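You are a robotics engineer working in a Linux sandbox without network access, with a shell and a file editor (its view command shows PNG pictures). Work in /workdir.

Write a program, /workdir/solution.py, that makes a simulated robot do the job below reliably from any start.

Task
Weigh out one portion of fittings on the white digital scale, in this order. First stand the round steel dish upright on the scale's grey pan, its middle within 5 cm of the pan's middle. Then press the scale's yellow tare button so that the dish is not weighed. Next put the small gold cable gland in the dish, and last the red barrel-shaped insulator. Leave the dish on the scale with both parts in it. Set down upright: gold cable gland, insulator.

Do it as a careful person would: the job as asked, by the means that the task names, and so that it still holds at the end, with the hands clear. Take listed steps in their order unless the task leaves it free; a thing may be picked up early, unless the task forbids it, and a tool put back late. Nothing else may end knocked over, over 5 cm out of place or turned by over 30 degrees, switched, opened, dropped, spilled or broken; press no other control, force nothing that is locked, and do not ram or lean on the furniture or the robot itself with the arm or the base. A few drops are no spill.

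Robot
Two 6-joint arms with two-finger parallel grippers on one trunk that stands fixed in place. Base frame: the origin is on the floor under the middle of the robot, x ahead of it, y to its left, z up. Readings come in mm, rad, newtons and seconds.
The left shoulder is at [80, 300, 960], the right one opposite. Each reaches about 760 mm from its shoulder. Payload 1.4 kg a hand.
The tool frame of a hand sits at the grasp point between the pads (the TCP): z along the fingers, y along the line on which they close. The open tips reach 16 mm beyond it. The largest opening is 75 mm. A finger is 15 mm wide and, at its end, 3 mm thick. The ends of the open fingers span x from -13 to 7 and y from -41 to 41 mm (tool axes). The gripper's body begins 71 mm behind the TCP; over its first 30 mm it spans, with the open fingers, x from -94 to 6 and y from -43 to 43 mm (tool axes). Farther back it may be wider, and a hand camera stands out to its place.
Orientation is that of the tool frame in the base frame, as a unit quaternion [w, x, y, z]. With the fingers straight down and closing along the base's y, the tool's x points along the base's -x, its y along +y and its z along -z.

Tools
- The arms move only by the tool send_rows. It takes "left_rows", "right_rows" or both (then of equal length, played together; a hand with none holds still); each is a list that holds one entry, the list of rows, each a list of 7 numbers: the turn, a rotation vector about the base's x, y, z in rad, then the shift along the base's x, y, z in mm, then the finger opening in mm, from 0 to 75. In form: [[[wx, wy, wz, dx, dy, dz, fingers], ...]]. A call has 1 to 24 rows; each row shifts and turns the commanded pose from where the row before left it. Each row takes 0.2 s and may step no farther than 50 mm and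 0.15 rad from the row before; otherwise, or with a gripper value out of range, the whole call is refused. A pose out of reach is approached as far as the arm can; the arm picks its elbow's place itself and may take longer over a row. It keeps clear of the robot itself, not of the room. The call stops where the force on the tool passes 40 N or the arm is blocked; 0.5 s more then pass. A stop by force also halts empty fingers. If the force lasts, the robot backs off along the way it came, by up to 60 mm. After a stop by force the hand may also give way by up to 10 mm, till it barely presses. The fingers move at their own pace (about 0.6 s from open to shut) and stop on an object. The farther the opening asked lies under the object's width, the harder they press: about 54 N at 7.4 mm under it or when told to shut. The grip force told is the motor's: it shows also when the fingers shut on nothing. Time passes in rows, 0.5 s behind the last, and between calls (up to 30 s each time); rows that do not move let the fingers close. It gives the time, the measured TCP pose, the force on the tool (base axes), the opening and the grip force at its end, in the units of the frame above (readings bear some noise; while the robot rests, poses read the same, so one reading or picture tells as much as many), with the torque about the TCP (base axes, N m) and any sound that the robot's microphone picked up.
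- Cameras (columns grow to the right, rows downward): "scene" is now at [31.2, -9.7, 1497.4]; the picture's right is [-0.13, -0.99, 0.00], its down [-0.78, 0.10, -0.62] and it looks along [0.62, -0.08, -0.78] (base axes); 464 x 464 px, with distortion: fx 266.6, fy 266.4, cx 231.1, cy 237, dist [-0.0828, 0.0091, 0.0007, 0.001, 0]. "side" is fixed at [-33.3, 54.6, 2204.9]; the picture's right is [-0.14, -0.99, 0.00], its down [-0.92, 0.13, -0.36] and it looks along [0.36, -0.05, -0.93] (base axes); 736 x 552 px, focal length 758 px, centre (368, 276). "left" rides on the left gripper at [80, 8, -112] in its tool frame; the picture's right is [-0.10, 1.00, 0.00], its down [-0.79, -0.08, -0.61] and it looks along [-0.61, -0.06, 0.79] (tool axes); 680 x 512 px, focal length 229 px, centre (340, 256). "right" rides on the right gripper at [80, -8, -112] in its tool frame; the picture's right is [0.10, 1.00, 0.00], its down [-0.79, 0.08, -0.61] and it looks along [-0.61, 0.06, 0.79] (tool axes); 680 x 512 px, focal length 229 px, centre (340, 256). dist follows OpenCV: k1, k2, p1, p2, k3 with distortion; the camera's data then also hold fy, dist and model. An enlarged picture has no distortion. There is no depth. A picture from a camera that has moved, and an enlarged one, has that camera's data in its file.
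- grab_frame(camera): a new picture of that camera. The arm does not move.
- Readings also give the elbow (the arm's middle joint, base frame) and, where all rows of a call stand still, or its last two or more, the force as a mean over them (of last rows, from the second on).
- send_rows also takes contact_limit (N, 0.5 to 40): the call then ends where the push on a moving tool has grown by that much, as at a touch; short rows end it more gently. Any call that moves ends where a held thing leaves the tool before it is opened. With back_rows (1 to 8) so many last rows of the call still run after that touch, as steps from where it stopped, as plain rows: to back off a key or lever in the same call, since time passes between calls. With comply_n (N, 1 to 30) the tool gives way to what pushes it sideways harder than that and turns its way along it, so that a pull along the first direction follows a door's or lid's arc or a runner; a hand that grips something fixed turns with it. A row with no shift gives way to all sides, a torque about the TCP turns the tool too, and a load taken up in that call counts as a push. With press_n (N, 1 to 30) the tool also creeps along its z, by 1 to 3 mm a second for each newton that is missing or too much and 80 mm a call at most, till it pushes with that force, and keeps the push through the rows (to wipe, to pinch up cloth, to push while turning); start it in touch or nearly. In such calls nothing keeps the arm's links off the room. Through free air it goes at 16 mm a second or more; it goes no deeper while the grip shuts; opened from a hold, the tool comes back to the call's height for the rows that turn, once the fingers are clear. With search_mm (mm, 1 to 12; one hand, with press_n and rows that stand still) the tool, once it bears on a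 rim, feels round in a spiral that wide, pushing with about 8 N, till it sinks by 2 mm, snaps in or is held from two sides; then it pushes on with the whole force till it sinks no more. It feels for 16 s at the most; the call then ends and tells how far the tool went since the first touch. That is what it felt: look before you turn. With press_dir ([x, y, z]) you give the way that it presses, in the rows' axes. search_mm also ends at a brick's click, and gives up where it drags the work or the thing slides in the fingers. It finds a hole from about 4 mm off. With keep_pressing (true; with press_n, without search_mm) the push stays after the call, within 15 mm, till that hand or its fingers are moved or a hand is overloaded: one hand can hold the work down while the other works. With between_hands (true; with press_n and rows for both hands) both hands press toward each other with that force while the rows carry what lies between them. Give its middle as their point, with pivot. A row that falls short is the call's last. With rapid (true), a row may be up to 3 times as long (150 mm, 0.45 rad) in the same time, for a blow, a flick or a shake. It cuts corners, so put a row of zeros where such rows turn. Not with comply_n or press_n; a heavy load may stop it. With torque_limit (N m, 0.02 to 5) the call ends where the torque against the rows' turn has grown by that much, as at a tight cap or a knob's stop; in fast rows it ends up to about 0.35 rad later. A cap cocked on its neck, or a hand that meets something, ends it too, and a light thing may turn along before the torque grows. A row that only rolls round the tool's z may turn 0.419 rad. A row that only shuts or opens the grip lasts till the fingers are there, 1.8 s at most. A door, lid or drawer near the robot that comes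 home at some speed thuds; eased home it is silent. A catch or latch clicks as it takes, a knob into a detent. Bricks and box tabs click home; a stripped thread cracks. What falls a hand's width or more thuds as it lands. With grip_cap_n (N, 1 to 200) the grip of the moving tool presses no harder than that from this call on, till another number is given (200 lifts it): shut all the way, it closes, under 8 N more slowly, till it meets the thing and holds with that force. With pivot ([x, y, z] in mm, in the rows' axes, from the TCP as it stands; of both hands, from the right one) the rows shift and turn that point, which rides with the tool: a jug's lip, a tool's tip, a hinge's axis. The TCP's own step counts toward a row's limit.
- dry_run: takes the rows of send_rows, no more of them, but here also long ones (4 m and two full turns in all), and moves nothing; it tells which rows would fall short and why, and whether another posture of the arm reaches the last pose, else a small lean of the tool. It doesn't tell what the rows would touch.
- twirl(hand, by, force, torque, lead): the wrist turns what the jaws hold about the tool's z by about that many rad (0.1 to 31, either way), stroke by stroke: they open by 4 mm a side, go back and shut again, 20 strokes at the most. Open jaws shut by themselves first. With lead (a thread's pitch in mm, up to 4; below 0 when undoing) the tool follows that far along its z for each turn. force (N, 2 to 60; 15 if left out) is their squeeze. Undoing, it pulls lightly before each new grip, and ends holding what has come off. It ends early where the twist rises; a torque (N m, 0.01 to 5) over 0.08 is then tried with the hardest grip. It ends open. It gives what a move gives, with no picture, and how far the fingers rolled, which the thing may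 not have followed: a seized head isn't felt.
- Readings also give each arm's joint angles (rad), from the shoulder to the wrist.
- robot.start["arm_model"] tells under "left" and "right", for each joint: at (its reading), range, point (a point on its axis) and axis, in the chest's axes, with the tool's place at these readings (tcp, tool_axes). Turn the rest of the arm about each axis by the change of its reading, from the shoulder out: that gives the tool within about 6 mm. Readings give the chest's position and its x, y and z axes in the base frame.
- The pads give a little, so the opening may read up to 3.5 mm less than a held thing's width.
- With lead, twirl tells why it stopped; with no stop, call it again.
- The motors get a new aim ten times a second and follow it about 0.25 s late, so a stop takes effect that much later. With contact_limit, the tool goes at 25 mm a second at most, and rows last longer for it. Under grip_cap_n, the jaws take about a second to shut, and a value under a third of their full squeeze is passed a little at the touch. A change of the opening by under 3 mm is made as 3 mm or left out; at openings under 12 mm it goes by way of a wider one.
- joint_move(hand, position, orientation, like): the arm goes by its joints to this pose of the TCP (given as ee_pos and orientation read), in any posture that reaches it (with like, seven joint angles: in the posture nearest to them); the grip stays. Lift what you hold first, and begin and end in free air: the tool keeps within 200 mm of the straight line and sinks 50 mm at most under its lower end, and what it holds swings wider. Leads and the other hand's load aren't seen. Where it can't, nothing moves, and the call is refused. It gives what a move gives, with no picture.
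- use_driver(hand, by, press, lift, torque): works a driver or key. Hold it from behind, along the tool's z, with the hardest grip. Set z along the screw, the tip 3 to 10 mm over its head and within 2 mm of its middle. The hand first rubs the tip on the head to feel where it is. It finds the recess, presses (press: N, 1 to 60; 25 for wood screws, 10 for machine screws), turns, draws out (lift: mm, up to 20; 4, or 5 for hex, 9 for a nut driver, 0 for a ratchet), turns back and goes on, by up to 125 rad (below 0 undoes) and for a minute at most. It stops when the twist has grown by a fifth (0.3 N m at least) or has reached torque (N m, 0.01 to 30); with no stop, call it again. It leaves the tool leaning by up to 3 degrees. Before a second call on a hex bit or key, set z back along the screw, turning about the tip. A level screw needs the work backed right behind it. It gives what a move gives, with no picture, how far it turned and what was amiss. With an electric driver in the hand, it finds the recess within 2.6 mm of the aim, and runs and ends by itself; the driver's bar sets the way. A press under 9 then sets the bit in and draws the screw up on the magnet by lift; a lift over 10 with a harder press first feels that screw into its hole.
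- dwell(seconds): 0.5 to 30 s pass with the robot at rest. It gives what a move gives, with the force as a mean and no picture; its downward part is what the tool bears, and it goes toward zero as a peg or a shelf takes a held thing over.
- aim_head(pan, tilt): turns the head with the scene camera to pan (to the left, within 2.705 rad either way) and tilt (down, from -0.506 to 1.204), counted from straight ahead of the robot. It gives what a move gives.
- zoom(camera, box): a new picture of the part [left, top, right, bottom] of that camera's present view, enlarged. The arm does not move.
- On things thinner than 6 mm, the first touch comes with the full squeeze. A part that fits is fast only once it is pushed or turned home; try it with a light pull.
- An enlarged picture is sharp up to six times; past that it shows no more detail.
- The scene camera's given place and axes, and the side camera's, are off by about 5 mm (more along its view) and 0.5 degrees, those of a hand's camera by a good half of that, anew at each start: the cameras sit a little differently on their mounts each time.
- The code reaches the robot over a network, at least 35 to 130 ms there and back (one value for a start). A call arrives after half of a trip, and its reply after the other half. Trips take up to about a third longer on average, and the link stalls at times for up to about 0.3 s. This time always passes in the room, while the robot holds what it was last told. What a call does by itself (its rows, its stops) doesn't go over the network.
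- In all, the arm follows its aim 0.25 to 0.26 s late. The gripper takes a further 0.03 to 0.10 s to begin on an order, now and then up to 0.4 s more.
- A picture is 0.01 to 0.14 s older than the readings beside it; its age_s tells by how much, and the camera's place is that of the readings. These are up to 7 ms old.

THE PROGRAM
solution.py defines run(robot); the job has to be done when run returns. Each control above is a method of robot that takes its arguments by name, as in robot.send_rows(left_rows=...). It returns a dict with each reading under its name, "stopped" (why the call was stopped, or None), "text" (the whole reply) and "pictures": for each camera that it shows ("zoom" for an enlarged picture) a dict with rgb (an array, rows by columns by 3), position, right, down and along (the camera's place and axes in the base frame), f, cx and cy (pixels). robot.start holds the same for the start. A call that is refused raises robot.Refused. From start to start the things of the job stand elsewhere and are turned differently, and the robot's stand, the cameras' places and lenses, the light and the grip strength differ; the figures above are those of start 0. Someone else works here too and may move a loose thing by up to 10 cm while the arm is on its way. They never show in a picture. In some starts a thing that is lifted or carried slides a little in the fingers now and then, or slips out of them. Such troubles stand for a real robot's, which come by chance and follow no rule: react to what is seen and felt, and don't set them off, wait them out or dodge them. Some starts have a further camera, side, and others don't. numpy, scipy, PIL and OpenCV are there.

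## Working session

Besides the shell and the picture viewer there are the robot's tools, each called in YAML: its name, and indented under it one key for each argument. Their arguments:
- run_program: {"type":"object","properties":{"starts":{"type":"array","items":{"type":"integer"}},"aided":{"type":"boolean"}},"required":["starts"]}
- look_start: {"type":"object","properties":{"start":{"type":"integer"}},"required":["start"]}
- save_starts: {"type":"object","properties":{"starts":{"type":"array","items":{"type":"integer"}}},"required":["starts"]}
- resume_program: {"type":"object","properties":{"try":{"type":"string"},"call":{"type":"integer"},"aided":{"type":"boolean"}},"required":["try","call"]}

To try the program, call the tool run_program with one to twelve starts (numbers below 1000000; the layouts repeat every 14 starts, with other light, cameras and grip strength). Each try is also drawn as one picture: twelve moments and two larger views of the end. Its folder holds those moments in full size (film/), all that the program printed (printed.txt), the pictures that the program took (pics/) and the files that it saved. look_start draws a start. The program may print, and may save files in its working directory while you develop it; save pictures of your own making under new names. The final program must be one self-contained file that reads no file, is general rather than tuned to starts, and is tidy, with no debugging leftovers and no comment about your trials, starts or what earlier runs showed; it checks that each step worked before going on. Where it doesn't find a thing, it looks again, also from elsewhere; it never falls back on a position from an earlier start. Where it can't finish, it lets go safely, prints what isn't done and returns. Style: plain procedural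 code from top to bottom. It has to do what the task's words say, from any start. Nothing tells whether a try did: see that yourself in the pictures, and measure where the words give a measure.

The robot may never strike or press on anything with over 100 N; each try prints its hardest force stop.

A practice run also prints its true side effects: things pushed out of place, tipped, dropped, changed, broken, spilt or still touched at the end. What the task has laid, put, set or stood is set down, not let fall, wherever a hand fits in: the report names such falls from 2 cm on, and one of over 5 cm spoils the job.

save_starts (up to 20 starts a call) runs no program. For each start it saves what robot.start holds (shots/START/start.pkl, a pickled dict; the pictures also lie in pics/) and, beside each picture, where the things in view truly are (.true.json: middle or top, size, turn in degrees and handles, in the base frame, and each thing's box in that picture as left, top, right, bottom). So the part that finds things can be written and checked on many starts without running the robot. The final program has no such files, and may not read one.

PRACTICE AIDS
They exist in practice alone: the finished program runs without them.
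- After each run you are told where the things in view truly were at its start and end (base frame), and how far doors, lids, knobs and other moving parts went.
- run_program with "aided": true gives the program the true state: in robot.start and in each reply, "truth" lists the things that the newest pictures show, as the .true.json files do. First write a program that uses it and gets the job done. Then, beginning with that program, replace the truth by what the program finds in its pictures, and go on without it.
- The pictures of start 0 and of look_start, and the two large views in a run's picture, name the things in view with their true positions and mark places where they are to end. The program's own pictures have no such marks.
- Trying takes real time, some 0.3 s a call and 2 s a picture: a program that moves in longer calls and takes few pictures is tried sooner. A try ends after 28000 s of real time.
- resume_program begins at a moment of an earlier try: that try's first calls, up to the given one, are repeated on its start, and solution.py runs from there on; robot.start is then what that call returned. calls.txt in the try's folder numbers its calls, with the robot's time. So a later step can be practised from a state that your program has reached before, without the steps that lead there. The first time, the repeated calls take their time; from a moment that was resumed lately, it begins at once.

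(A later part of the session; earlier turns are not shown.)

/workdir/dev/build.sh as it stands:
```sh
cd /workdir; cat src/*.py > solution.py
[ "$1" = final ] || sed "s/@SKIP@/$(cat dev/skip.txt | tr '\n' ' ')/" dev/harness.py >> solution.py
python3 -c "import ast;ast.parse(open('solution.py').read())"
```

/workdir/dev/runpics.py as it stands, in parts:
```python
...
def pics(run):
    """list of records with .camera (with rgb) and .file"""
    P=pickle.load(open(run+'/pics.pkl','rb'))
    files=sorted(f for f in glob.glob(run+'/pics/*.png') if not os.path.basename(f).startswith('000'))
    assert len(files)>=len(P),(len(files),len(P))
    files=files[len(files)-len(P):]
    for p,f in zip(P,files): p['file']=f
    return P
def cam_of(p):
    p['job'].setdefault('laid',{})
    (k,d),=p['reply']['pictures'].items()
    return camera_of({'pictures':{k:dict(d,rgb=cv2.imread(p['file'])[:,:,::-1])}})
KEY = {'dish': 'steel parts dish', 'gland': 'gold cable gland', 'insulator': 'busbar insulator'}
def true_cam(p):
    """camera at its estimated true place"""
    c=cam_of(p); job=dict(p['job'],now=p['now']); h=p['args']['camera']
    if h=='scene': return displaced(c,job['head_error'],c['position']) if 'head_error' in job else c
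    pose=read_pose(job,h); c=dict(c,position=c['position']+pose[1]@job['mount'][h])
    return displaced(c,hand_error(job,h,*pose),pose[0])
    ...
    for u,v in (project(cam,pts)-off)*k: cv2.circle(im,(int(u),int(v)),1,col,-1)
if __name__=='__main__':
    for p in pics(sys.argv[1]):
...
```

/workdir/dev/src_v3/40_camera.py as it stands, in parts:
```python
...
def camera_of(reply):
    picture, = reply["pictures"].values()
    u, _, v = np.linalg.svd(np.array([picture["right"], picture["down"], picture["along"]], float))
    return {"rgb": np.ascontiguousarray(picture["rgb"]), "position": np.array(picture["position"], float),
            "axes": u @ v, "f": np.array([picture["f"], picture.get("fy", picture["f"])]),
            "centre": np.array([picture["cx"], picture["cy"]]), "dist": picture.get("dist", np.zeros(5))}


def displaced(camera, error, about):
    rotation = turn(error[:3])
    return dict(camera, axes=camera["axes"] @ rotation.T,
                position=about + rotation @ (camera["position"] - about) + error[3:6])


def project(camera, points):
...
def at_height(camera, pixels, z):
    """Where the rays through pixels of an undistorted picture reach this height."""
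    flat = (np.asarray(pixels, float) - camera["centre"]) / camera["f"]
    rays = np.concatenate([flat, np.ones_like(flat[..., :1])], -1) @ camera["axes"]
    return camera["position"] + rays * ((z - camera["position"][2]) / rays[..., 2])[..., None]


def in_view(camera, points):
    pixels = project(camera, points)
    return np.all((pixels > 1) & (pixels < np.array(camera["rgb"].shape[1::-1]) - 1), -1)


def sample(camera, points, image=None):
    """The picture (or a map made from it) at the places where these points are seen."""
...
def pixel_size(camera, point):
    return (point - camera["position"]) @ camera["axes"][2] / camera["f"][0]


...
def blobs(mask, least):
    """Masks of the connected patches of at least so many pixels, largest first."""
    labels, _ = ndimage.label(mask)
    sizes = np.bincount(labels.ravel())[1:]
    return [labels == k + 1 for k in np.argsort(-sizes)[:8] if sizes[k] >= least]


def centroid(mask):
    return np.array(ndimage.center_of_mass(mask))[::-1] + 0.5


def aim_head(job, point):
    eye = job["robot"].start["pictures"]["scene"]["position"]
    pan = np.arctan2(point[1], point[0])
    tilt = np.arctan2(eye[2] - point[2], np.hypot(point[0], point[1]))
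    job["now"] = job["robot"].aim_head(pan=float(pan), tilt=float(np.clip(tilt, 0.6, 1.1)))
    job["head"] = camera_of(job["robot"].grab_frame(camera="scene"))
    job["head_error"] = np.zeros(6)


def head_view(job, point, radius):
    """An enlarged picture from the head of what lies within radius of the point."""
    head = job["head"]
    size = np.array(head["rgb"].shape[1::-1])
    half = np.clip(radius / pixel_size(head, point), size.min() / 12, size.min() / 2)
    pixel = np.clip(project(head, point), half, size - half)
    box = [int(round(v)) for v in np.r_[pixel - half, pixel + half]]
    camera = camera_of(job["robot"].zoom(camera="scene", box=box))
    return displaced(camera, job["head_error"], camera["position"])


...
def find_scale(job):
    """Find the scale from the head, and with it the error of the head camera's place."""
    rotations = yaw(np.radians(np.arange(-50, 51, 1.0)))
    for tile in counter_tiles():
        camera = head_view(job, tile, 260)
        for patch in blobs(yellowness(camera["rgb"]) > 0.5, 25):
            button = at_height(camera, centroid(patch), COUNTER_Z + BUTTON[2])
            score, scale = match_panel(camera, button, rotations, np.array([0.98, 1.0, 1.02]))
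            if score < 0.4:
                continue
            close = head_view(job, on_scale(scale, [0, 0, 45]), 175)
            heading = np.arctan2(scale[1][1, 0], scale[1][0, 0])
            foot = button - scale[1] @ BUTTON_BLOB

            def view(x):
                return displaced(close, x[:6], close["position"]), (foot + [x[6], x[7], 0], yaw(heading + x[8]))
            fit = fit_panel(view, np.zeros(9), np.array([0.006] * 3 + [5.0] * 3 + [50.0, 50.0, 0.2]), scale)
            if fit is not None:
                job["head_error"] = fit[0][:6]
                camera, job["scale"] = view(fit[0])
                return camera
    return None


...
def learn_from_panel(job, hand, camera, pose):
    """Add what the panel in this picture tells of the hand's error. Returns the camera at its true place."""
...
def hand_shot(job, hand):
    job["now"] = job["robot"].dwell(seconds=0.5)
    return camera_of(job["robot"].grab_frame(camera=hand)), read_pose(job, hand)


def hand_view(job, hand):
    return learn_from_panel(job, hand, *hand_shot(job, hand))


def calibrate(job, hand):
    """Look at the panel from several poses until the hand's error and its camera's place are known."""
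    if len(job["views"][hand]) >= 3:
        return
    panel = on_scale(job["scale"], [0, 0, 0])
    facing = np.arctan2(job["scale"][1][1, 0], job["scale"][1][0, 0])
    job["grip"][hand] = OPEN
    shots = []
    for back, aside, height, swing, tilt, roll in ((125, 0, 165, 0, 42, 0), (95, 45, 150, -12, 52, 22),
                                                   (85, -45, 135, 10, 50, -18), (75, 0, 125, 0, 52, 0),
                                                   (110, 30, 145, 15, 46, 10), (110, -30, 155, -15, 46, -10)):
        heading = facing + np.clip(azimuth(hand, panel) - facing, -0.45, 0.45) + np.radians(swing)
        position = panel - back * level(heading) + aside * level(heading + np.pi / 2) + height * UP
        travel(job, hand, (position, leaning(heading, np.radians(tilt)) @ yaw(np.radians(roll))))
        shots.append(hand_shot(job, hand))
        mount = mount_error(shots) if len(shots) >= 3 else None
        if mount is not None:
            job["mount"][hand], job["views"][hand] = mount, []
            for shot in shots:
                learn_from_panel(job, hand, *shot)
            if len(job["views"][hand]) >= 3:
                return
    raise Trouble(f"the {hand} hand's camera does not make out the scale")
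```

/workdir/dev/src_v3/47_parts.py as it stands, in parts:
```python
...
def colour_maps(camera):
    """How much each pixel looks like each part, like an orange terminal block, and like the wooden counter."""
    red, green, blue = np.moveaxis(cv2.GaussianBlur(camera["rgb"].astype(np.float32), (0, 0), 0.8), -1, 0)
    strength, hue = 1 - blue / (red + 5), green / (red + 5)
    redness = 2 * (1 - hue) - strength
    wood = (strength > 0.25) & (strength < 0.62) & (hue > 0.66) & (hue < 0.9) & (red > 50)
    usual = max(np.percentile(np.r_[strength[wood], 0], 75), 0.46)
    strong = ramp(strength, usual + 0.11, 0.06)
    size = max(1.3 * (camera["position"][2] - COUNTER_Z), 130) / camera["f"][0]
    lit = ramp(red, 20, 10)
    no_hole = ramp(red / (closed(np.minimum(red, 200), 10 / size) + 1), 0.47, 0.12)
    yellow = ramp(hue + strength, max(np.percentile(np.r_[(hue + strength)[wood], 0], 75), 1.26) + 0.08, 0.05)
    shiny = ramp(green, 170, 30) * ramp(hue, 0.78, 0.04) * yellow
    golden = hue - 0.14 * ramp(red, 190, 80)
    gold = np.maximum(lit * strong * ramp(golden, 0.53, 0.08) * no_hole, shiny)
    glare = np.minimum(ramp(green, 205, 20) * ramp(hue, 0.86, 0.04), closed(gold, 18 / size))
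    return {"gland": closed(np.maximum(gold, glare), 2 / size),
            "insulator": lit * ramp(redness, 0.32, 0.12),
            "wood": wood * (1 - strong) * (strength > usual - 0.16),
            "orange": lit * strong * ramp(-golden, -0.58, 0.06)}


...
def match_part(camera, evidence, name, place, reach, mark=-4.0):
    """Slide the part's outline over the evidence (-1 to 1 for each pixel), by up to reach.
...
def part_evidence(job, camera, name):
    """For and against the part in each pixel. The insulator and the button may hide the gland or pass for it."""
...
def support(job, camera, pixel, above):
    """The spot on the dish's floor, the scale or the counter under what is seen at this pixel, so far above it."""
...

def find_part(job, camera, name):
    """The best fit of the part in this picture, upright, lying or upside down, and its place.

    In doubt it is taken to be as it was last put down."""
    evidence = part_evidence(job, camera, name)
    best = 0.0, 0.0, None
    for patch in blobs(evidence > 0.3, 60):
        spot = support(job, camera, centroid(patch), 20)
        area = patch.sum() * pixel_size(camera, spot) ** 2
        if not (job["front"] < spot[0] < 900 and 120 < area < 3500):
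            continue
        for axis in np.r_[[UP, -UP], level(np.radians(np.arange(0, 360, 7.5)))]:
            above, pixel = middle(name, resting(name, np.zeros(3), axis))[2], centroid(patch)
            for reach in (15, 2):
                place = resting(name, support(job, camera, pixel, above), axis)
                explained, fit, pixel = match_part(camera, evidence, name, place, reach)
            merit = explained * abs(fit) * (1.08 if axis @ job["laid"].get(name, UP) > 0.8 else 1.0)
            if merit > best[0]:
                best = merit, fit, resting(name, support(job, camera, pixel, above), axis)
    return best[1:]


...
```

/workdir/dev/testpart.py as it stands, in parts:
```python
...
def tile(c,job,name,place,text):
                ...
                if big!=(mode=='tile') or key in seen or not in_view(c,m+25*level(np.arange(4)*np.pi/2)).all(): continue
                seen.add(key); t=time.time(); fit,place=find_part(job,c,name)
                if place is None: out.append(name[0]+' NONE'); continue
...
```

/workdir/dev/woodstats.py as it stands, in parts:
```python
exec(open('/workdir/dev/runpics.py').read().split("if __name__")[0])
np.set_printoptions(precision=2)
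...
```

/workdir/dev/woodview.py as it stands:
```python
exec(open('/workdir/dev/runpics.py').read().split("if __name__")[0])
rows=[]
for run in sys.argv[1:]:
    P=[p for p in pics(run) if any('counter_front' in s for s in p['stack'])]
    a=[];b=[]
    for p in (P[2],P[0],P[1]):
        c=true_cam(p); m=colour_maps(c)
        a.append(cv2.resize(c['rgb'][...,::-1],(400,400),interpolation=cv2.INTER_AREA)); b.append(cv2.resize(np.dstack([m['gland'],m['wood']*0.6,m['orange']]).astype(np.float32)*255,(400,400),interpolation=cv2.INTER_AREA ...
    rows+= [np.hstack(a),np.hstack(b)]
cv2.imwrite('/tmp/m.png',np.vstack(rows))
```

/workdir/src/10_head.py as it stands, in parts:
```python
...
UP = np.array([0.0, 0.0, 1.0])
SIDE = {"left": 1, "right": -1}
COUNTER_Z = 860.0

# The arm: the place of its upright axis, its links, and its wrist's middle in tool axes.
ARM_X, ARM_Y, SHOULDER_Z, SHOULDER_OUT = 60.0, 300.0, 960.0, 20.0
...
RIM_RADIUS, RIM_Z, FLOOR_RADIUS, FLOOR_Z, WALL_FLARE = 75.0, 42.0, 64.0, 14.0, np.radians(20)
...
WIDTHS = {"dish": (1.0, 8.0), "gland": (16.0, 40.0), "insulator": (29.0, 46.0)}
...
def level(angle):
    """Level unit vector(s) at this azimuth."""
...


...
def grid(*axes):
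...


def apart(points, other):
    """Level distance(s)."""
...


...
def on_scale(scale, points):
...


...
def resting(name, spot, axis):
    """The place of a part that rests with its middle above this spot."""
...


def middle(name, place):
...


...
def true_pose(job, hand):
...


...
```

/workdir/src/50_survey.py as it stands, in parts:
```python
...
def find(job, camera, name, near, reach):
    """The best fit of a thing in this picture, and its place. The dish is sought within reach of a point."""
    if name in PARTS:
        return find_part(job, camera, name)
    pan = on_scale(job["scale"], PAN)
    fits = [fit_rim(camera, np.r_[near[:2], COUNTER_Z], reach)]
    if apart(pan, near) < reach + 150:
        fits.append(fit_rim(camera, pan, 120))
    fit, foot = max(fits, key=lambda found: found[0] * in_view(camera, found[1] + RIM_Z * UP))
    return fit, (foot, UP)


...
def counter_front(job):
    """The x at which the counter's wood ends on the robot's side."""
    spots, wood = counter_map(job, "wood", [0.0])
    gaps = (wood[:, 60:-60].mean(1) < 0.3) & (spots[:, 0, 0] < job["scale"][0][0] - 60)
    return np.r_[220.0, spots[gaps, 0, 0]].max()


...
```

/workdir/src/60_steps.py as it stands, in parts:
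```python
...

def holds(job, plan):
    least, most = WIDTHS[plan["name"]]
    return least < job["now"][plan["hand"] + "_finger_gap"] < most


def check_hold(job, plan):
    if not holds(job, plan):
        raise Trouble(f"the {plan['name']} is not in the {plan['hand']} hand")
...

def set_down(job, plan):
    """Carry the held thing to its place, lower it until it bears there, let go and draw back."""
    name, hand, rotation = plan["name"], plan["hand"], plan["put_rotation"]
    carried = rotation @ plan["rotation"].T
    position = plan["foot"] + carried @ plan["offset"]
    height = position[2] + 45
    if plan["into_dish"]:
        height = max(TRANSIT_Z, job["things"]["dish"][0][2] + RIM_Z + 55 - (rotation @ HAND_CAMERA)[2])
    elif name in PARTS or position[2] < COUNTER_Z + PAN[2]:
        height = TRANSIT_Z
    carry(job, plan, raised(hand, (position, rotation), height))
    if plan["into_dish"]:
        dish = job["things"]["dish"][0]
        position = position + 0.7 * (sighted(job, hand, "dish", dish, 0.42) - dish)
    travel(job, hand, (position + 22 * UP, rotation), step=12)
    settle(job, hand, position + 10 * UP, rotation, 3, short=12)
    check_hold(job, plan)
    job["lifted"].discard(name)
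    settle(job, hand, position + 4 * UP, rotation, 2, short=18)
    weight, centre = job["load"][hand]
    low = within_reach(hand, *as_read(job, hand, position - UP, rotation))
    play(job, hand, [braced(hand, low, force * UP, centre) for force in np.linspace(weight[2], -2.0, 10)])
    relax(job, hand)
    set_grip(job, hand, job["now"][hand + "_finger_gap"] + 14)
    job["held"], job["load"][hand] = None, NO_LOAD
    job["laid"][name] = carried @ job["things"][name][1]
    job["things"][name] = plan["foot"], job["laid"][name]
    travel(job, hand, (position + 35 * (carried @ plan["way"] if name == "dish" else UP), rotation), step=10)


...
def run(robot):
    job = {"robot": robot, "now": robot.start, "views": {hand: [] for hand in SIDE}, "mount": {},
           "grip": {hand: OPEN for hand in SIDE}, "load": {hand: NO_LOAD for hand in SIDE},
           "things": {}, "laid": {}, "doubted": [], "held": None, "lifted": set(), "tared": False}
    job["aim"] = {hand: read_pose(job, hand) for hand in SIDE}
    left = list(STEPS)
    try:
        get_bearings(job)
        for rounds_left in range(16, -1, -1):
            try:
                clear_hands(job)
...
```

```bash
cd /workdir && export OMP_NUM_THREADS=1 OPENBLAS_NUM_THREADS=1 && rm -rf dev/src_v4 && cp -r src dev/src_v4 && python3 - <<'E'
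def sub(f,a,b):
    s=open(f).read(); assert s.count(a)==1,(f,a,s.count(a)); open(f,'w').write(s.replace(a,b))
H,M,P,C,D,Q,S,T=['src/'+n+'.py' for n in ('10_head','20_motion','30_plan','40_camera','45_dish','47_parts','50_survey','60_steps')]
sub(H,'''COUNTER_Z = 860.0
''','''COUNTER_Z = 860.0
WOOD = np.array([1.0, 0.815, 0.555])
''')
# white balance
sub(C,'''def aim_head(job, point):''','''def colour_gains(cameras, scale):
    """The gains that undo a camera's colour cast, going by the wooden counter in front of the scale."""
    points = on_scale(scale, np.stack(grid(np.arange(-90, -29, 3.0), np.arange(-150, 151, 5.0), [0.0]), -1))
    colours = np.concatenate([sample(camera, points[in_view(camera, points)]) for camera in cameras]) + 1
    return np.clip(WOOD / np.median(colours / colours[:, :1], 0), 0.65, 1.4)


def aim_head(job, point):''')
sub(C,'''    return displaced(camera, job["head_error"], camera["position"])
''','''    return displaced(dict(camera, gains=job["gains"].get("head")), job["head_error"], camera["position"])
''')
sub(C,'''                camera, job["scale"] = view(fit[0])
''','''                camera, job["scale"] = view(fit[0])
                job["gains"]["head"] = colour_gains([camera], job["scale"])
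''')
sub(C,'''    return learn_from_panel(job, hand, *hand_shot(job, hand))
''','''    return dict(learn_from_panel(job, hand, *hand_shot(job, hand)), gains=job["gains"][hand])
''')
sub(C,'''            for shot in shots:
                learn_from_panel(job, hand, *shot)
''','''            job["gains"][hand] = colour_gains([learn_from_panel(job, hand, *shot) for shot in shots], job["scale"])
''')
sub(T,'''"mount": {},
           "grip"''','''"mount": {}, "gains": {},
           "grip"''')
sub(Q,'''    red, green, blue = np.moveaxis(cv2.GaussianBlur(camera["rgb"].astype(np.float32), (0, 0), 0.8), -1, 0)
''','''    balanced = np.minimum(camera["rgb"] * camera["gains"], 255).astype(np.float32)
    red, green, blue = np.moveaxis(cv2.GaussianBlur(balanced, (0, 0), 0.8), -1, 0)
''')
sub(S,'''.mean(1) < 0.3)''','''.mean(1) < 0.2)''')
# reflections
sub(Q,'''def find_part(job, camera, name):
    """The best fit of the part in this picture, upright, lying or upside down, and its place.

    In doubt it is taken to be as it was last put down."""
    evidence = part_evidence(job, camera, name)
    best = 0.0, 0.0, None
    for patch in blobs(evidence > 0.3, 60):
        spot = support(job, camera, centroid(patch), 20)
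        area = patch.sum() * pixel_size(camera, spot) ** 2
        if not (job["front"] < spot[0] < 900 and 120 < area < 3500):
            continue
        for axis in np.r_[[UP, -UP], level(np.radians(np.arange(0, 360, 7.5)))]:
            above, pixel = middle(name, resting(name, np.zeros(3), axis))[2], centroid(patch)
            for reach in (15, 2):
                place = resting(name, support(job, camera, pixel, above), axis)
                explained, fit, pixel = match_part(camera, evidence, name, place, reach)
            merit = explained * abs(fit) * (1.08 if axis @ job["laid"].get(name, UP) > 0.8 else 1.0)
            if merit > best[0]:
                best = merit, fit, resting(name, support(job, camera, pixel, above), axis)
    return best[1:]
''','''def mirrored(job, camera, pixel, point):
    """Whether this point is seen in the dish's shiny wall, so that what seems to be there is a reflection."""
    if "dish" not in job["things"]:
        return False
    dish = job["things"]["dish"][0]
    within_rim = apart(at_height(camera, pixel, dish[2] + RIM_Z), dish) < RIM_RADIUS
    return within_rim and point[2] < dish[2] + RIM_Z and apart(point, dish) > FLOOR_RADIUS - 4


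def find_part(job, camera, name, near):
    """The best fit of the part in this picture, upright, lying or upside down, and its place.

    It is sought at each patch of its colour and near a point. In doubt it is taken to be as it was last put down."""
    evidence = part_evidence(job, camera, name)
    seeds = [project(camera, near)]
    for patch in blobs(evidence > 0.3, 60):
        spot = support(job, camera, centroid(patch), 20)
        if job["front"] < spot[0] < 900 and 120 < patch.sum() * pixel_size(camera, spot) ** 2 < 4500:
            seeds.append(centroid(patch))
    best = 0.0, 0.0, None
    for axis in np.r_[[UP, -UP], level(np.radians(np.arange(0, 360, 7.5)))]:
        above = middle(name, resting(name, np.zeros(3), axis))[2]
        for pixel in seeds:
            place = resting(name, support(job, camera, pixel, above), axis)
            for reach in (15, 2):
                explained, fit, pixel = match_part(camera, evidence, name, place, reach)
                place = resting(name, support(job, camera, pixel, above), axis)
            merit = explained * abs(fit) * (1.08 if axis @ job["laid"].get(name, UP) > 0.8 else 1.0)
            if merit > best[0] and not mirrored(job, camera, pixel, middle(name, place)):
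                best = merit, fit, place
    return best[1:]
''')
sub(S,'''        return find_part(job, camera, name)
''','''        return find_part(job, camera, name, near)
''')
# hold and early touch-down
sub(T,'''def holds(job, plan):
    least, most = WIDTHS[plan["name"]]
    return least < job["now"][plan["hand"] + "_finger_gap"] < most
''','''def holds(job, plan):
    """Whether the fingers press on something as wide as the thing. Slack fingers first have to come to rest."""
    hand, (least, most) = plan["hand"], WIDTHS[plan["name"]]
    if job["now"][hand + "_gripper_force"] < 15:
        job["now"] = job["robot"].dwell(seconds=1.5)
    return least < job["now"][hand + "_finger_gap"] < most
''')
sub(T,'''def set_down(job, plan):
    """Carry the held thing to its place, lower it until it bears there, let go and draw back."""
''','''def set_down(job, plan, slid=12.0):
    """Carry the held thing to its place, lower it until it bears there, let go and draw back.

    It may touch down early by as much as it is allowed to have slid in the fingers."""
''')
sub(T,'''rotation, 3, short=12)''','''rotation, 3, short=slid)''')
sub(T,'''rotation, 2, short=18)
''','''rotation, 2, short=slid + 6)
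    position = position + max(true_pose(job, hand)[0][2] - position[2] - 7, 0) * UP
''')
sub(T,'''        set_down(job, plan)
    job["held"] = None
''','''        set_down(job, plan, slid=35.0)
    job["held"] = None
''')
# dev helpers: give old run pictures their gains
R='dev/runpics.py'
sub(R,'''    for p,f in zip(P,files): p['file']=f
''','''    for p,f in zip(P,files): p['file']=f
    G={}
    for k in ('scene','left','right'):
        Q=[p for p in P if p['args']['camera']==k and any(('find_scale' if k=='scene' else 'calibrate') in s for s in p['stack'])]
        if Q and 'scale' in P[-1]['job']: G[k]=colour_gains([cam_of(p) for p in (Q[-1:] if k=='scene' else Q[:3])],P[-1]['job']['scale'])
    for p in P: p['gains']=np.ones(3) if os.environ.get('NOWB') else G.get(p['args']['camera'],np.ones(3))
''')
sub(R,'''    return camera_of({'pictures':{k:dict(d,rgb=cv2.imread(p['file'])[:,:,::-1])}})
''','''    return dict(camera_of({'pictures':{k:dict(d,rgb=cv2.imread(p['file'])[:,:,::-1])}}),gains=p.get('gains',np.ones(3)))
''')
sub('dev/testpart.py','find_part(job,c,name)','find_part(job,c,name,m)')
sub('dev/final_view.py','find_part(job,c,name)',"find_part(job,c,name,middle(name,job['things'][name]) if name in job['things'] else at_height(c,np.array(c['rgb'].shape[1::-1])/2,d[2]+32))")
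E
bash dev/build.sh; python3 dev/woodview.py runs/017_start35; cp /tmp/m.png /tmp/a.png; python3 dev/final_view.py 'runs/013_start3[234]' 'runs/017_start3[89]' 'runs/009_start2[057]'; python3 - <<'E'
import cv2,numpy as np
a=cv2.imread('/tmp/a.png')[400:]; b=cv2.imread('/tmp/m.png'); a=np.pad(a,((0,0),(0,b.shape[1]-a.shape[1]),(0,0))); cv2.imwrite('/tmp/m.png',np.vstack([a,b]))
E
```

```text
(no output)
```

View /tmp/m.png

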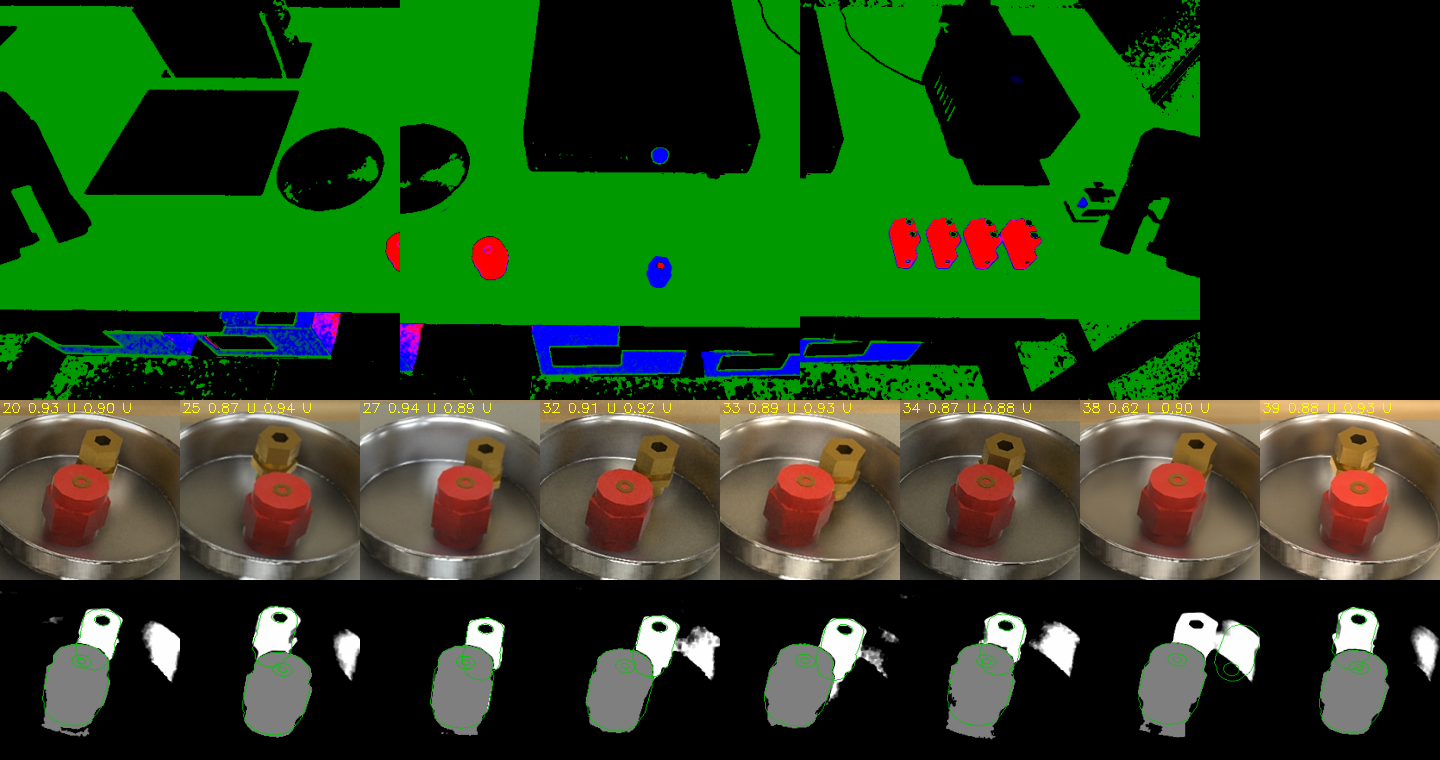

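```bash
cd /workdir && export OMP_NUM_THREADS=1 OPENBLAS_NUM_THREADS=1 && cat > dev/refl.py <<'E'
exec(open('/workdir/dev/runpics.py').read().split("if __name__")[0])
ims=[]
for run in sorted(sum([glob.glob(g) for g in sys.argv[1:]],[])):
    P=[p for p in pics(run) if 'box' in p['args'] and p['args']['box'][2]-p['args']['box'][0]<100]
    p=P[-1]; c=true_cam(p); job=p['job']; d=job['things']['dish'][0]
    h=int(78/pixel_size(c,d)); u,v=project(c,d+35*UP).astype(int)
    b=cv2.GaussianBlur(np.minimum(c['rgb']*c['gains'],255).astype(np.float32),(0,0),0.8); st=1-b[...,2]/(b[...,0]+5)
    e=cv2.applyColorMap((np.clip((st-0.4)/0.5,0,1)*255).astype(np.uint8),cv2.COLORMAP_JET)
    cut=lambda a: cv2.resize(np.pad(a,((h,h),(h,h),(0,0)))[v:v+2*h,u:u+2*h],(230,230),interpolation=cv2.INTER_AREA)
    o=np.vstack([cut(c['rgb'][...,::-1].copy()),cut(e)]); cv2.putText(o,run.split('start')[1],(2,12),0,0.45,(0,255,255),1); ims.append(o)
bar=cv2.applyColorMap(np.tile(np.linspace(0,255,230*len(ims)).astype(np.uint8),(14,1)),cv2.COLORMAP_JET)
for k in range(6): cv2.putText(bar,'%.1f'%(0.4+0.1*k),(min(int(k*bar.shape[1]/5),bar.shape[1]-26),11),0,0.45,(255,255,255),1)
cv2.imwrite('/tmp/m.png',np.vstack([np.hstack(ims),bar]))
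E
python3 dev/refl.py 'runs/013_start3[014]' 'runs/017_start3[68]' runs/009_start20; cat dev/margins2.py | head -40
```

```text
exec(open("/workdir/dev/margins.py").read().rsplit("if __name__",1)[0])
for run in sorted(sum([glob.glob(g) for g in sys.argv[1:]],[])):
    seen=set(); out=[]
    for p in pics(run):
        if 'box' not in p['args'] or p['args']['box'][2]-p['args']['box'][0]>140 or 'scale' not in p['job'] or 'head_error' not in p['job']: continue
        if 'look_for' not in ' '.join(p['stack']) and 'survey' not in ' '.join(p['stack']): continue
        c=true_cam(p); job=dict(p['job']); job['things']={'dish':(true_centre(p,'dish')-21*UP,UP)}; job.setdefault('front',job['scale'][0][0]-195)
        for name in ['gland']:
            m=true_centre(p,name); T=p['truth'][KEY[name]]; key=(name,tuple((m//8).astype(int)),true_centre(p,'insulator')[2]>950)
            if key in seen or m[2]<850 or not in_view(c,m+35*level(np.arange(4)*np.pi/2)).all(): continue
            seen.add(key); t=table(job,c,name)
            if t: out.append('z%d t%d U%.0f/%.2f D%+.0f L%+.0f'%(m[2],T['tilt'],*t['U'][:2],t['D'][0]-t['U'][0],t['L'][0]-t['U'][0]))
    print(run[-11:],' | '.join(out))
```

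View /tmp/m.png

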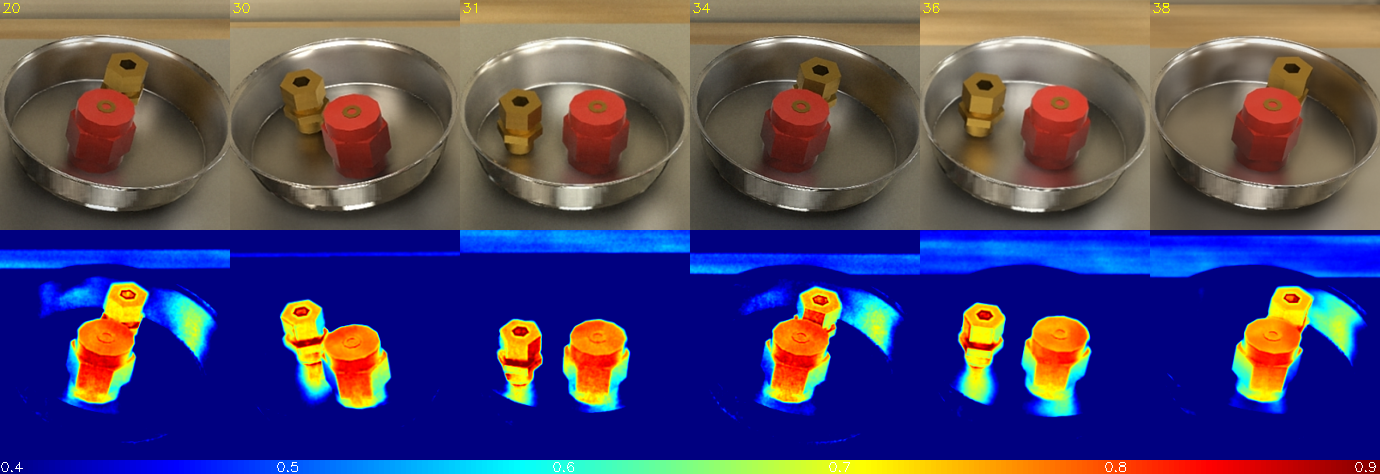

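```bash
cd /workdir && ls && wc -l src/*.py && cat dev/build.sh && cat src/10_head.py src/20_motion.py
```

```text
dev
pics
runs
shots
solution.py
src
start0
  215 src/10_head.py
  120 src/20_motion.py
  217 src/30_plan.py
  325 src/40_camera.py
   40 src/45_dish.py
  130 src/47_parts.py
  130 src/50_survey.py
  228 src/60_steps.py
 1405 total
cd /workdir; cat src/*.py > solution.py
[ "$1" = final ] || sed "s/@SKIP@/$(cat dev/skip.txt | tr '\n' ' ')/" dev/harness.py >> solution.py
python3 -c "import ast;ast.parse(open('solution.py').read())"
"""Weigh out one portion of fittings: dish on the scale, tare, then gland and insulator into the dish.

The scale's front panel is the landmark for everything. The head camera places the things
relative to it, and each hand camera uses it to learn where its hand truly is.
Lengths are in mm, in the base frame. A pose of a hand is a pair (position, rotation matrix).
A place of a thing is a pair (middle of its underside, direction from there to its top).
"""
import cv2
import numpy as np
from scipy import ndimage
from scipy.optimize import least_squares
from scipy.spatial import cKDTree
from scipy.spatial.transform import Rotation

STEPS = {"dish": "stand the dish on the pan", "tare": "tare the scale",
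         "gland": "stand the gland in the dish", "insulator": "stand the insulator in the dish"}
UP = np.array([0.0, 0.0, 1.0])
SIDE = {"left": 1, "right": -1}
COUNTER_Z = 860.0
WOOD = np.array([1.0, 0.815, 0.555])

# The arm: the place of its upright axis, its links, and its wrist's middle in tool axes.
ARM_X, ARM_Y, SHOULDER_Z, SHOULDER_OUT = 60.0, 300.0, 960.0, 20.0
UPPER_ARM, FOREARM, FOREARM_KINK, WRIST_LINK = 264.0, 252.2, 0.240, 74.0
WRIST = np.array([-44.0, 0.0, -166.3])
FINGERTIPS = np.array([[6.0, -38.8, 16.0], [6.0, 38.8, 16.0]])
HAND_CAMERA = np.array([80.0, 0.0, -112.0])
PRESS_POINT = np.array([-4.0, 0.0, 16.0])
OPEN = 75.0
JOINT_STIFFNESS = np.array([80.0, 80.0, 80.0, 10.0, 10.0, 10.0]) * 1000

# The scale, from the point of the counter under the middle of its front: x inward, y left, z up.
PAN = np.array([160.0, 0.0, 97.0])
BUTTON = np.array([-11.0, -25.0, 54.0])
BUTTON_BLOB = np.array([-6.4, -25.0, 54.0])
SCREWS = np.array([[-0.5, y, z] for y in (138.0, -138.0) for z in (19.9, 71.4)])
FRAME_X, FRAME_Y, FRAME_Z = -1.9, (3.0, 138.0), (28.5, 62.5)
SCALE_BOXES = [((45, -125, 0), (275, 125, 97)), ((0, -150, 0), (300, 150, 82)),
               ((-22, -115, 10), (0, -80, 46)), ((-11, -37, 42), (0, -13, 66))]

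# The dish. The parts are stacks of (radius, bottom, top) with a ring-shaped mark on one or both ends.
RIM_RADIUS, RIM_Z, FLOOR_RADIUS, FLOOR_Z, WALL_FLARE = 75.0, 42.0, 64.0, 14.0, np.radians(20)
PARTS = {
    "gland": {"stack": [(10, 0, 8), (13.2, 8, 14), (10, 14, 20), (12.5, 20, 35)], "mark": (0.0, 4.6), "ends": (1, -1),
              "radius": 14.0, "height": 35.0, "lying": 12.0, "hold": 25.0, "shallow": 10.0, "spread": 32.0},
    "insulator": {"stack": [(17.7, 0, 7), (19.9, 7, 29), (17.7, 29, 40)], "mark": (3.0, 5.6), "ends": (1,),
                  "radius": 21.0, "height": 40.0, "lying": 18.0, "hold": 25.0, "shallow": 5.0, "spread": 26.0},
}
WEIGHTS = {"dish": 3.2, "gland": 0.8, "insulator": 1.0}
WIDTHS = {"dish": (1.0, 8.0), "gland": (16.0, 40.0), "insulator": (29.0, 46.0)}
NO_LOAD = np.zeros(3), np.zeros(3)
TRANSIT_Z = COUNTER_Z + 192


class Trouble(Exception):
    """A step did not go as planned and has to be tried again."""


class Stuck(Exception):
    """The job cannot go on."""


# ---------------------------------------------------------------- geometry

def turn(vector):
    return Rotation.from_rotvec(vector).as_matrix()


def turn_between(start, end):
    return Rotation.from_matrix(end @ start.T).as_rotvec()


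def yaw(angle):
    return turn(np.multiply.outer(angle, UP))


def level(angle):
    """Level unit vector(s) at this azimuth."""
    return np.stack([np.cos(angle), np.sin(angle), np.zeros_like(angle)], -1)


def leaning(heading, tilt):
    """Tool rotation(s) with the fingers closing level and leaning by tilt from straight down."""
    return yaw(heading) @ turn(np.multiply.outer(np.pi - tilt, [0.0, 1.0, 0.0]))


def grid(*axes):
    return [a.ravel() for a in np.meshgrid(*axes, indexing="ij")]


def apart(points, other):
    """Level distance(s)."""
    return np.linalg.norm((points - other)[..., :2], axis=-1)


def ramp(values, middle, width):
    """A soft step from 0 to 1."""
    return np.clip((values - middle) / width + 0.5, 0, 1)


def on_scale(scale, points):
    return scale[0] + np.asarray(points, float) @ scale[1].T


def tipped_to(axis):
    """A rotation that takes the upright to this axis."""
    return yaw(np.arctan2(axis[1], axis[0])) @ turn([0.0, np.arccos(np.clip(axis[2], -1, 1)), 0.0])


def resting(name, spot, axis):
    """The place of a part that rests with its middle above this spot."""
    part = PARTS[name]
    half = part["height"] / 2
    return spot + (half * abs(axis[2]) + part["lying"] * np.hypot(*axis[:2])) * UP - half * axis, axis


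def middle(name, place):
    return place[0] + place[1] * (PARTS[name]["height"] if name in PARTS else RIM_Z) / 2


# ---------------------------------------------------------------- the arm and its errors

def arm_base(hand):
    return np.array([ARM_X, SIDE[hand] * ARM_Y, SHOULDER_Z])


def azimuth(hand, point):
    offset = point - arm_base(hand)
    return np.arctan2(offset[..., 1], offset[..., 0])


def posture(hand, position, rotation):
    """Joint angles for the pose(s), and by how many rad the tightest joint is within its range."""
    wrist = position + rotation @ WRIST - arm_base(hand)
    swing = np.arctan2(wrist[..., 1], wrist[..., 0])
    local = yaw(-swing) @ rotation
    pitch = np.arctan2(local[..., 0, 2], local[..., 2, 2]) % (2 * np.pi)
    sideways = -np.arcsin(np.clip(local[..., 1, 2], -1, 1))
    roll = np.arctan2(local[..., 1, 0], local[..., 1, 1])
    out = np.hypot(wrist[..., 0], wrist[..., 1]) - SHOULDER_OUT - WRIST_LINK * np.sin(pitch)
    high = wrist[..., 2] - WRIST_LINK * np.cos(pitch)
    bend = np.arccos(np.clip((out ** 2 + high ** 2 - UPPER_ARM ** 2 - FOREARM ** 2)
                             / (2 * UPPER_ARM * FOREARM), -1, 1))
    shoulder = np.arctan2(out, high) - np.arctan2(FOREARM * np.sin(bend), UPPER_ARM + FOREARM * np.cos(bend))
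    nod = pitch - shoulder - bend - FOREARM_KINK
    room = np.min([1.6 - abs(swing), shoulder + 0.9, 1.9 - shoulder, bend - 0.27, 2.7 - bend,
                   1.45 - abs(nod), 1.35 - abs(sideways), 1.95 - abs(roll)], 0)
    return np.stack([swing, shoulder, bend, nod, sideways, roll], -1), room


def pose_from(hand, angles):
    swing, shoulder, bend, nod, sideways, roll = angles
    pitches = np.cumsum([shoulder, bend, FOREARM_KINK + nod])
    links = np.array([UPPER_ARM, FOREARM, WRIST_LINK])
    wrist = arm_base(hand) + (SHOULDER_OUT + links @ np.sin(pitches)) * level(swing) + links @ np.cos(pitches) * UP
    rotation = yaw(swing) @ turn([0, pitches[2], 0]) @ turn([sideways, 0, 0]) @ yaw(roll)
    return wrist - rotation @ WRIST, rotation


def error_basis(hand, position, rotation):
    """The tool's turn and shift (rows) per joint offset, base shift and tool error (columns)."""
    (swing, shoulder, bend, nod, _, _), _ = posture(hand, position, rotation)
    ahead, across = level(swing), level(swing + np.pi / 2)
    pitch = shoulder + bend + FOREARM_KINK + nod
    top = arm_base(hand) + SHOULDER_OUT * ahead
    elbow = top + UPPER_ARM * (np.sin(shoulder) * ahead + np.cos(shoulder) * UP)
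    wrist = position + rotation @ WRIST
    joints = [(arm_base(hand), UP), (top, across), (elbow, across),
              (wrist - WRIST_LINK * (np.sin(pitch) * ahead + np.cos(pitch) * UP), across),
              (wrist, np.cos(pitch) * ahead - np.sin(pitch) * UP), (wrist, rotation[:, 2])]
    columns = [np.r_[axis, np.cross(axis, position - point)] for point, axis in joints]
    columns += [np.r_[0, 0, 0, axis] for axis in np.r_[np.eye(3), rotation.T]]
    columns += [np.r_[axis, 0, 0, 0] for axis in rotation.T]
    return np.array(columns).T


def braced(hand, pose, force, point=(0, 0, 0)):
    """The command under which the soft joints hold this pose and exert a force at a point (in tool axes)."""
    torques = np.r_[np.cross(pose[1] @ point, force), force] @ error_basis(hand, *pose)[:, :6]
    return pose_from(hand, posture(hand, *pose)[0] + torques / JOINT_STIFFNESS)


ERROR_SPREAD = np.array([0.015, 0.012, 0.012, 0.03, 0.03, 0.03] + [7.0] * 3 + [2.0] * 3 + [0.012] * 3)
PLAY = np.array([0.003] * 3 + [0.9] * 3)


def hand_error(job, hand, position, rotation):
    """Turn about the TCP and shift from a pose as read to the true one, by the panel views so far."""
    weight, evidence = np.diag(ERROR_SPREAD ** -2), np.zeros(len(ERROR_SPREAD))
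    for basis, error, information in job["views"][hand]:
        weight = weight + basis.T @ information @ basis
        evidence = evidence + basis.T @ information @ error
    return error_basis(hand, position, rotation) @ np.linalg.solve(weight, evidence)


def read_pose(job, hand):
    w, x, y, z = job["now"][hand + "_orientation"]
    return np.array(job["now"][hand + "_ee_pos"], float), Rotation.from_quat([x, y, z, w]).as_matrix()


def true_pose(job, hand):
    position, rotation = read_pose(job, hand)
    error = hand_error(job, hand, position, rotation)
    return position + error[3:], turn(error[:3]) @ rotation


def as_read(job, hand, position, rotation):
    """What the readings show when the tool truly has this pose."""
    read = position, rotation
    for _ in range(3):
        error = hand_error(job, hand, *read)
        read = position - error[3:], turn(-error[:3]) @ rotation
    return read


# ---------------------------------------------------------------- moving

def within_reach(hand, position, rotation, bend=0.27):
    """The pose, drawn in until the elbow has this bend, and leaned forward as far as the wrist needs."""
    heading = azimuth(hand, position)
    tries = position - np.arange(0, 200, 1.0)[:, None] * level(heading)
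    for lean in np.radians(np.arange(0, 120, 1.5)):
        leaned = turn(-lean * level(heading + np.pi / 2)) @ rotation
        angles, _ = posture(hand, tries, leaned)
        k = np.argmax(angles[:, 2] > bend)
        if angles[k, 2] > bend and angles[k, 3] < 1.52:
            break
    return tries[k], leaned


def route(hand, start, end, step):
    """Poses from start to end, swinging about the arm's base, with a soft start and stop."""
    base = arm_base(hand)
    ends = np.array([np.r_[azimuth(hand, position), apart(position, base), position[2] - base[2],
                           posture(hand, position, rotation)[0]] for position, rotation in (start, end)])
    change = ends[1] - ends[0]
    length = np.linalg.norm(change[1:3]) + abs(change[0]) * ends[:, 1].max()
    angle = abs(change[3]) + np.linalg.norm([change[4:7].sum(), change[7], change[8]])
    count = int(np.ceil(1.5 * max(length / step, angle / min(0.12, step / 150), 0.1)))
    poses = []
    for t in np.arange(1, count + 1) / count:
        swing, out, high, *angles = ends[0] + t * t * (3 - 2 * t) * change
        poses.append(within_reach(hand, base + out * level(swing) + high * UP, pose_from(hand, angles)[1]))
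    return poses


def play(job, hand, poses, **options):
    """Lead the commanded pose through these poses. Returns why the robot stopped early, or None."""
    rows = []
    for position, rotation in poses:
        shift, twist = position - job["aim"][hand][0], turn_between(job["aim"][hand][1], rotation)
        count = int(np.ceil(max(np.linalg.norm(shift) / 48, np.linalg.norm(twist) / 0.14, 0.1)))
        rows += [[float(v) for v in np.r_[twist / count, shift / count, job["grip"][hand]]]] * count
        job["aim"][hand] = position, rotation
    for first in range(0, len(rows), 24):
        job["now"] = job["robot"].send_rows(**{hand + "_rows": [rows[first:first + 24]]}, **options)
        if job["now"]["stopped"]:
            job["aim"][hand] = read_pose(job, hand)
            return job["now"]["stopped"]
        if "out of reach" in job["now"]["text"]:
            job["aim"][hand] = braced(hand, read_pose(job, hand), *job["load"][hand])
            return "out of reach"
    return None


def travel(job, hand, *poses, step=35.0):
    """Go through true poses in free air."""
    path = [job["aim"][hand]]
    for pose in poses:
        target = within_reach(hand, *as_read(job, hand, *pose))
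        path += route(hand, path[-1], braced(hand, target, *job["load"][hand]), step)
    stopped = play(job, hand, path[1:])
    if stopped:
        raise Trouble(f"the {hand} hand was stopped: {stopped}")


def nudge(job, hand, shift, twist=(0, 0, 0), step=10.0, **options):
    """Shift and turn the commanded pose along a straight line."""
    position, rotation = job["aim"][hand]
    count = int(np.ceil(max(np.linalg.norm(shift) / step, np.linalg.norm(twist) / 0.06, 0.1)))
    shares = np.arange(1, count + 1) / count
    return play(job, hand, [(position + s * np.asarray(shift), turn(s * np.asarray(twist)) @ rotation)
                            for s in shares], **options)


def settle(job, hand, position, rotation, within=1.5, short=6.0):
    """Go straight to a near true pose and work off the lag of the soft joints. It may touch down so far short."""
    target = within_reach(hand, *as_read(job, hand, position, rotation))
    for _ in range(10):
        now = read_pose(job, hand)
        shift, twist = target[0] - now[0], turn_between(now[1], target[1])
        if np.linalg.norm(shift) < within and np.linalg.norm(twist) < 0.012:
            return
        if np.linalg.norm(job["aim"][hand][0] - braced(hand, now, *job["load"][hand])[0]) > 25:
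            if np.linalg.norm(shift) > short:
                raise Trouble(f"the {hand} hand is held up")
            return
        stopped = nudge(job, hand, shift, twist)
        if stopped:
            raise Trouble(f"the {hand} hand was stopped: {stopped}")


def set_grip(job, hand, opening):
    job["grip"][hand] = opening
    play(job, hand, [job["aim"][hand]] * 4)


def raised(hand, pose, height):
    """The pose at another height, with the elbow no straighter than it is."""
    bend = np.clip(posture(hand, *pose)[0][2], 0.27, 0.75)
    return within_reach(hand, np.r_[pose[0][:2], height], pose[1], bend)


def hover(job, hand, pose, step=35.0):
    """Rise, cross above everything and come down to this pose."""
    here = true_pose(job, hand)
    travel(job, hand, raised(hand, here, max(here[0][2], TRANSIT_Z)),
           raised(hand, pose, max(pose[0][2], TRANSIT_Z)), pose, step=step)


def relax(job, hand):
    """Take the spring out of the joints by commanding the pose that the tool has."""
    position, rotation = read_pose(job, hand)
    nudge(job, hand, position - job["aim"][hand][0], turn_between(job["aim"][hand][1], rotation))


def park(job, hand, outward=0.45):
    """Lift the hand and take it out of the head camera's way."""
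    heading = SIDE[hand] * outward
    rest = arm_base(hand) + 260 * level(heading) + 110 * UP, leaning(heading, np.radians(45))
    here = true_pose(job, hand)
    if np.linalg.norm(here[0] - rest[0]) > 25:
        travel(job, hand, raised(hand, here, max(here[0][2], TRANSIT_Z)), rest)
```

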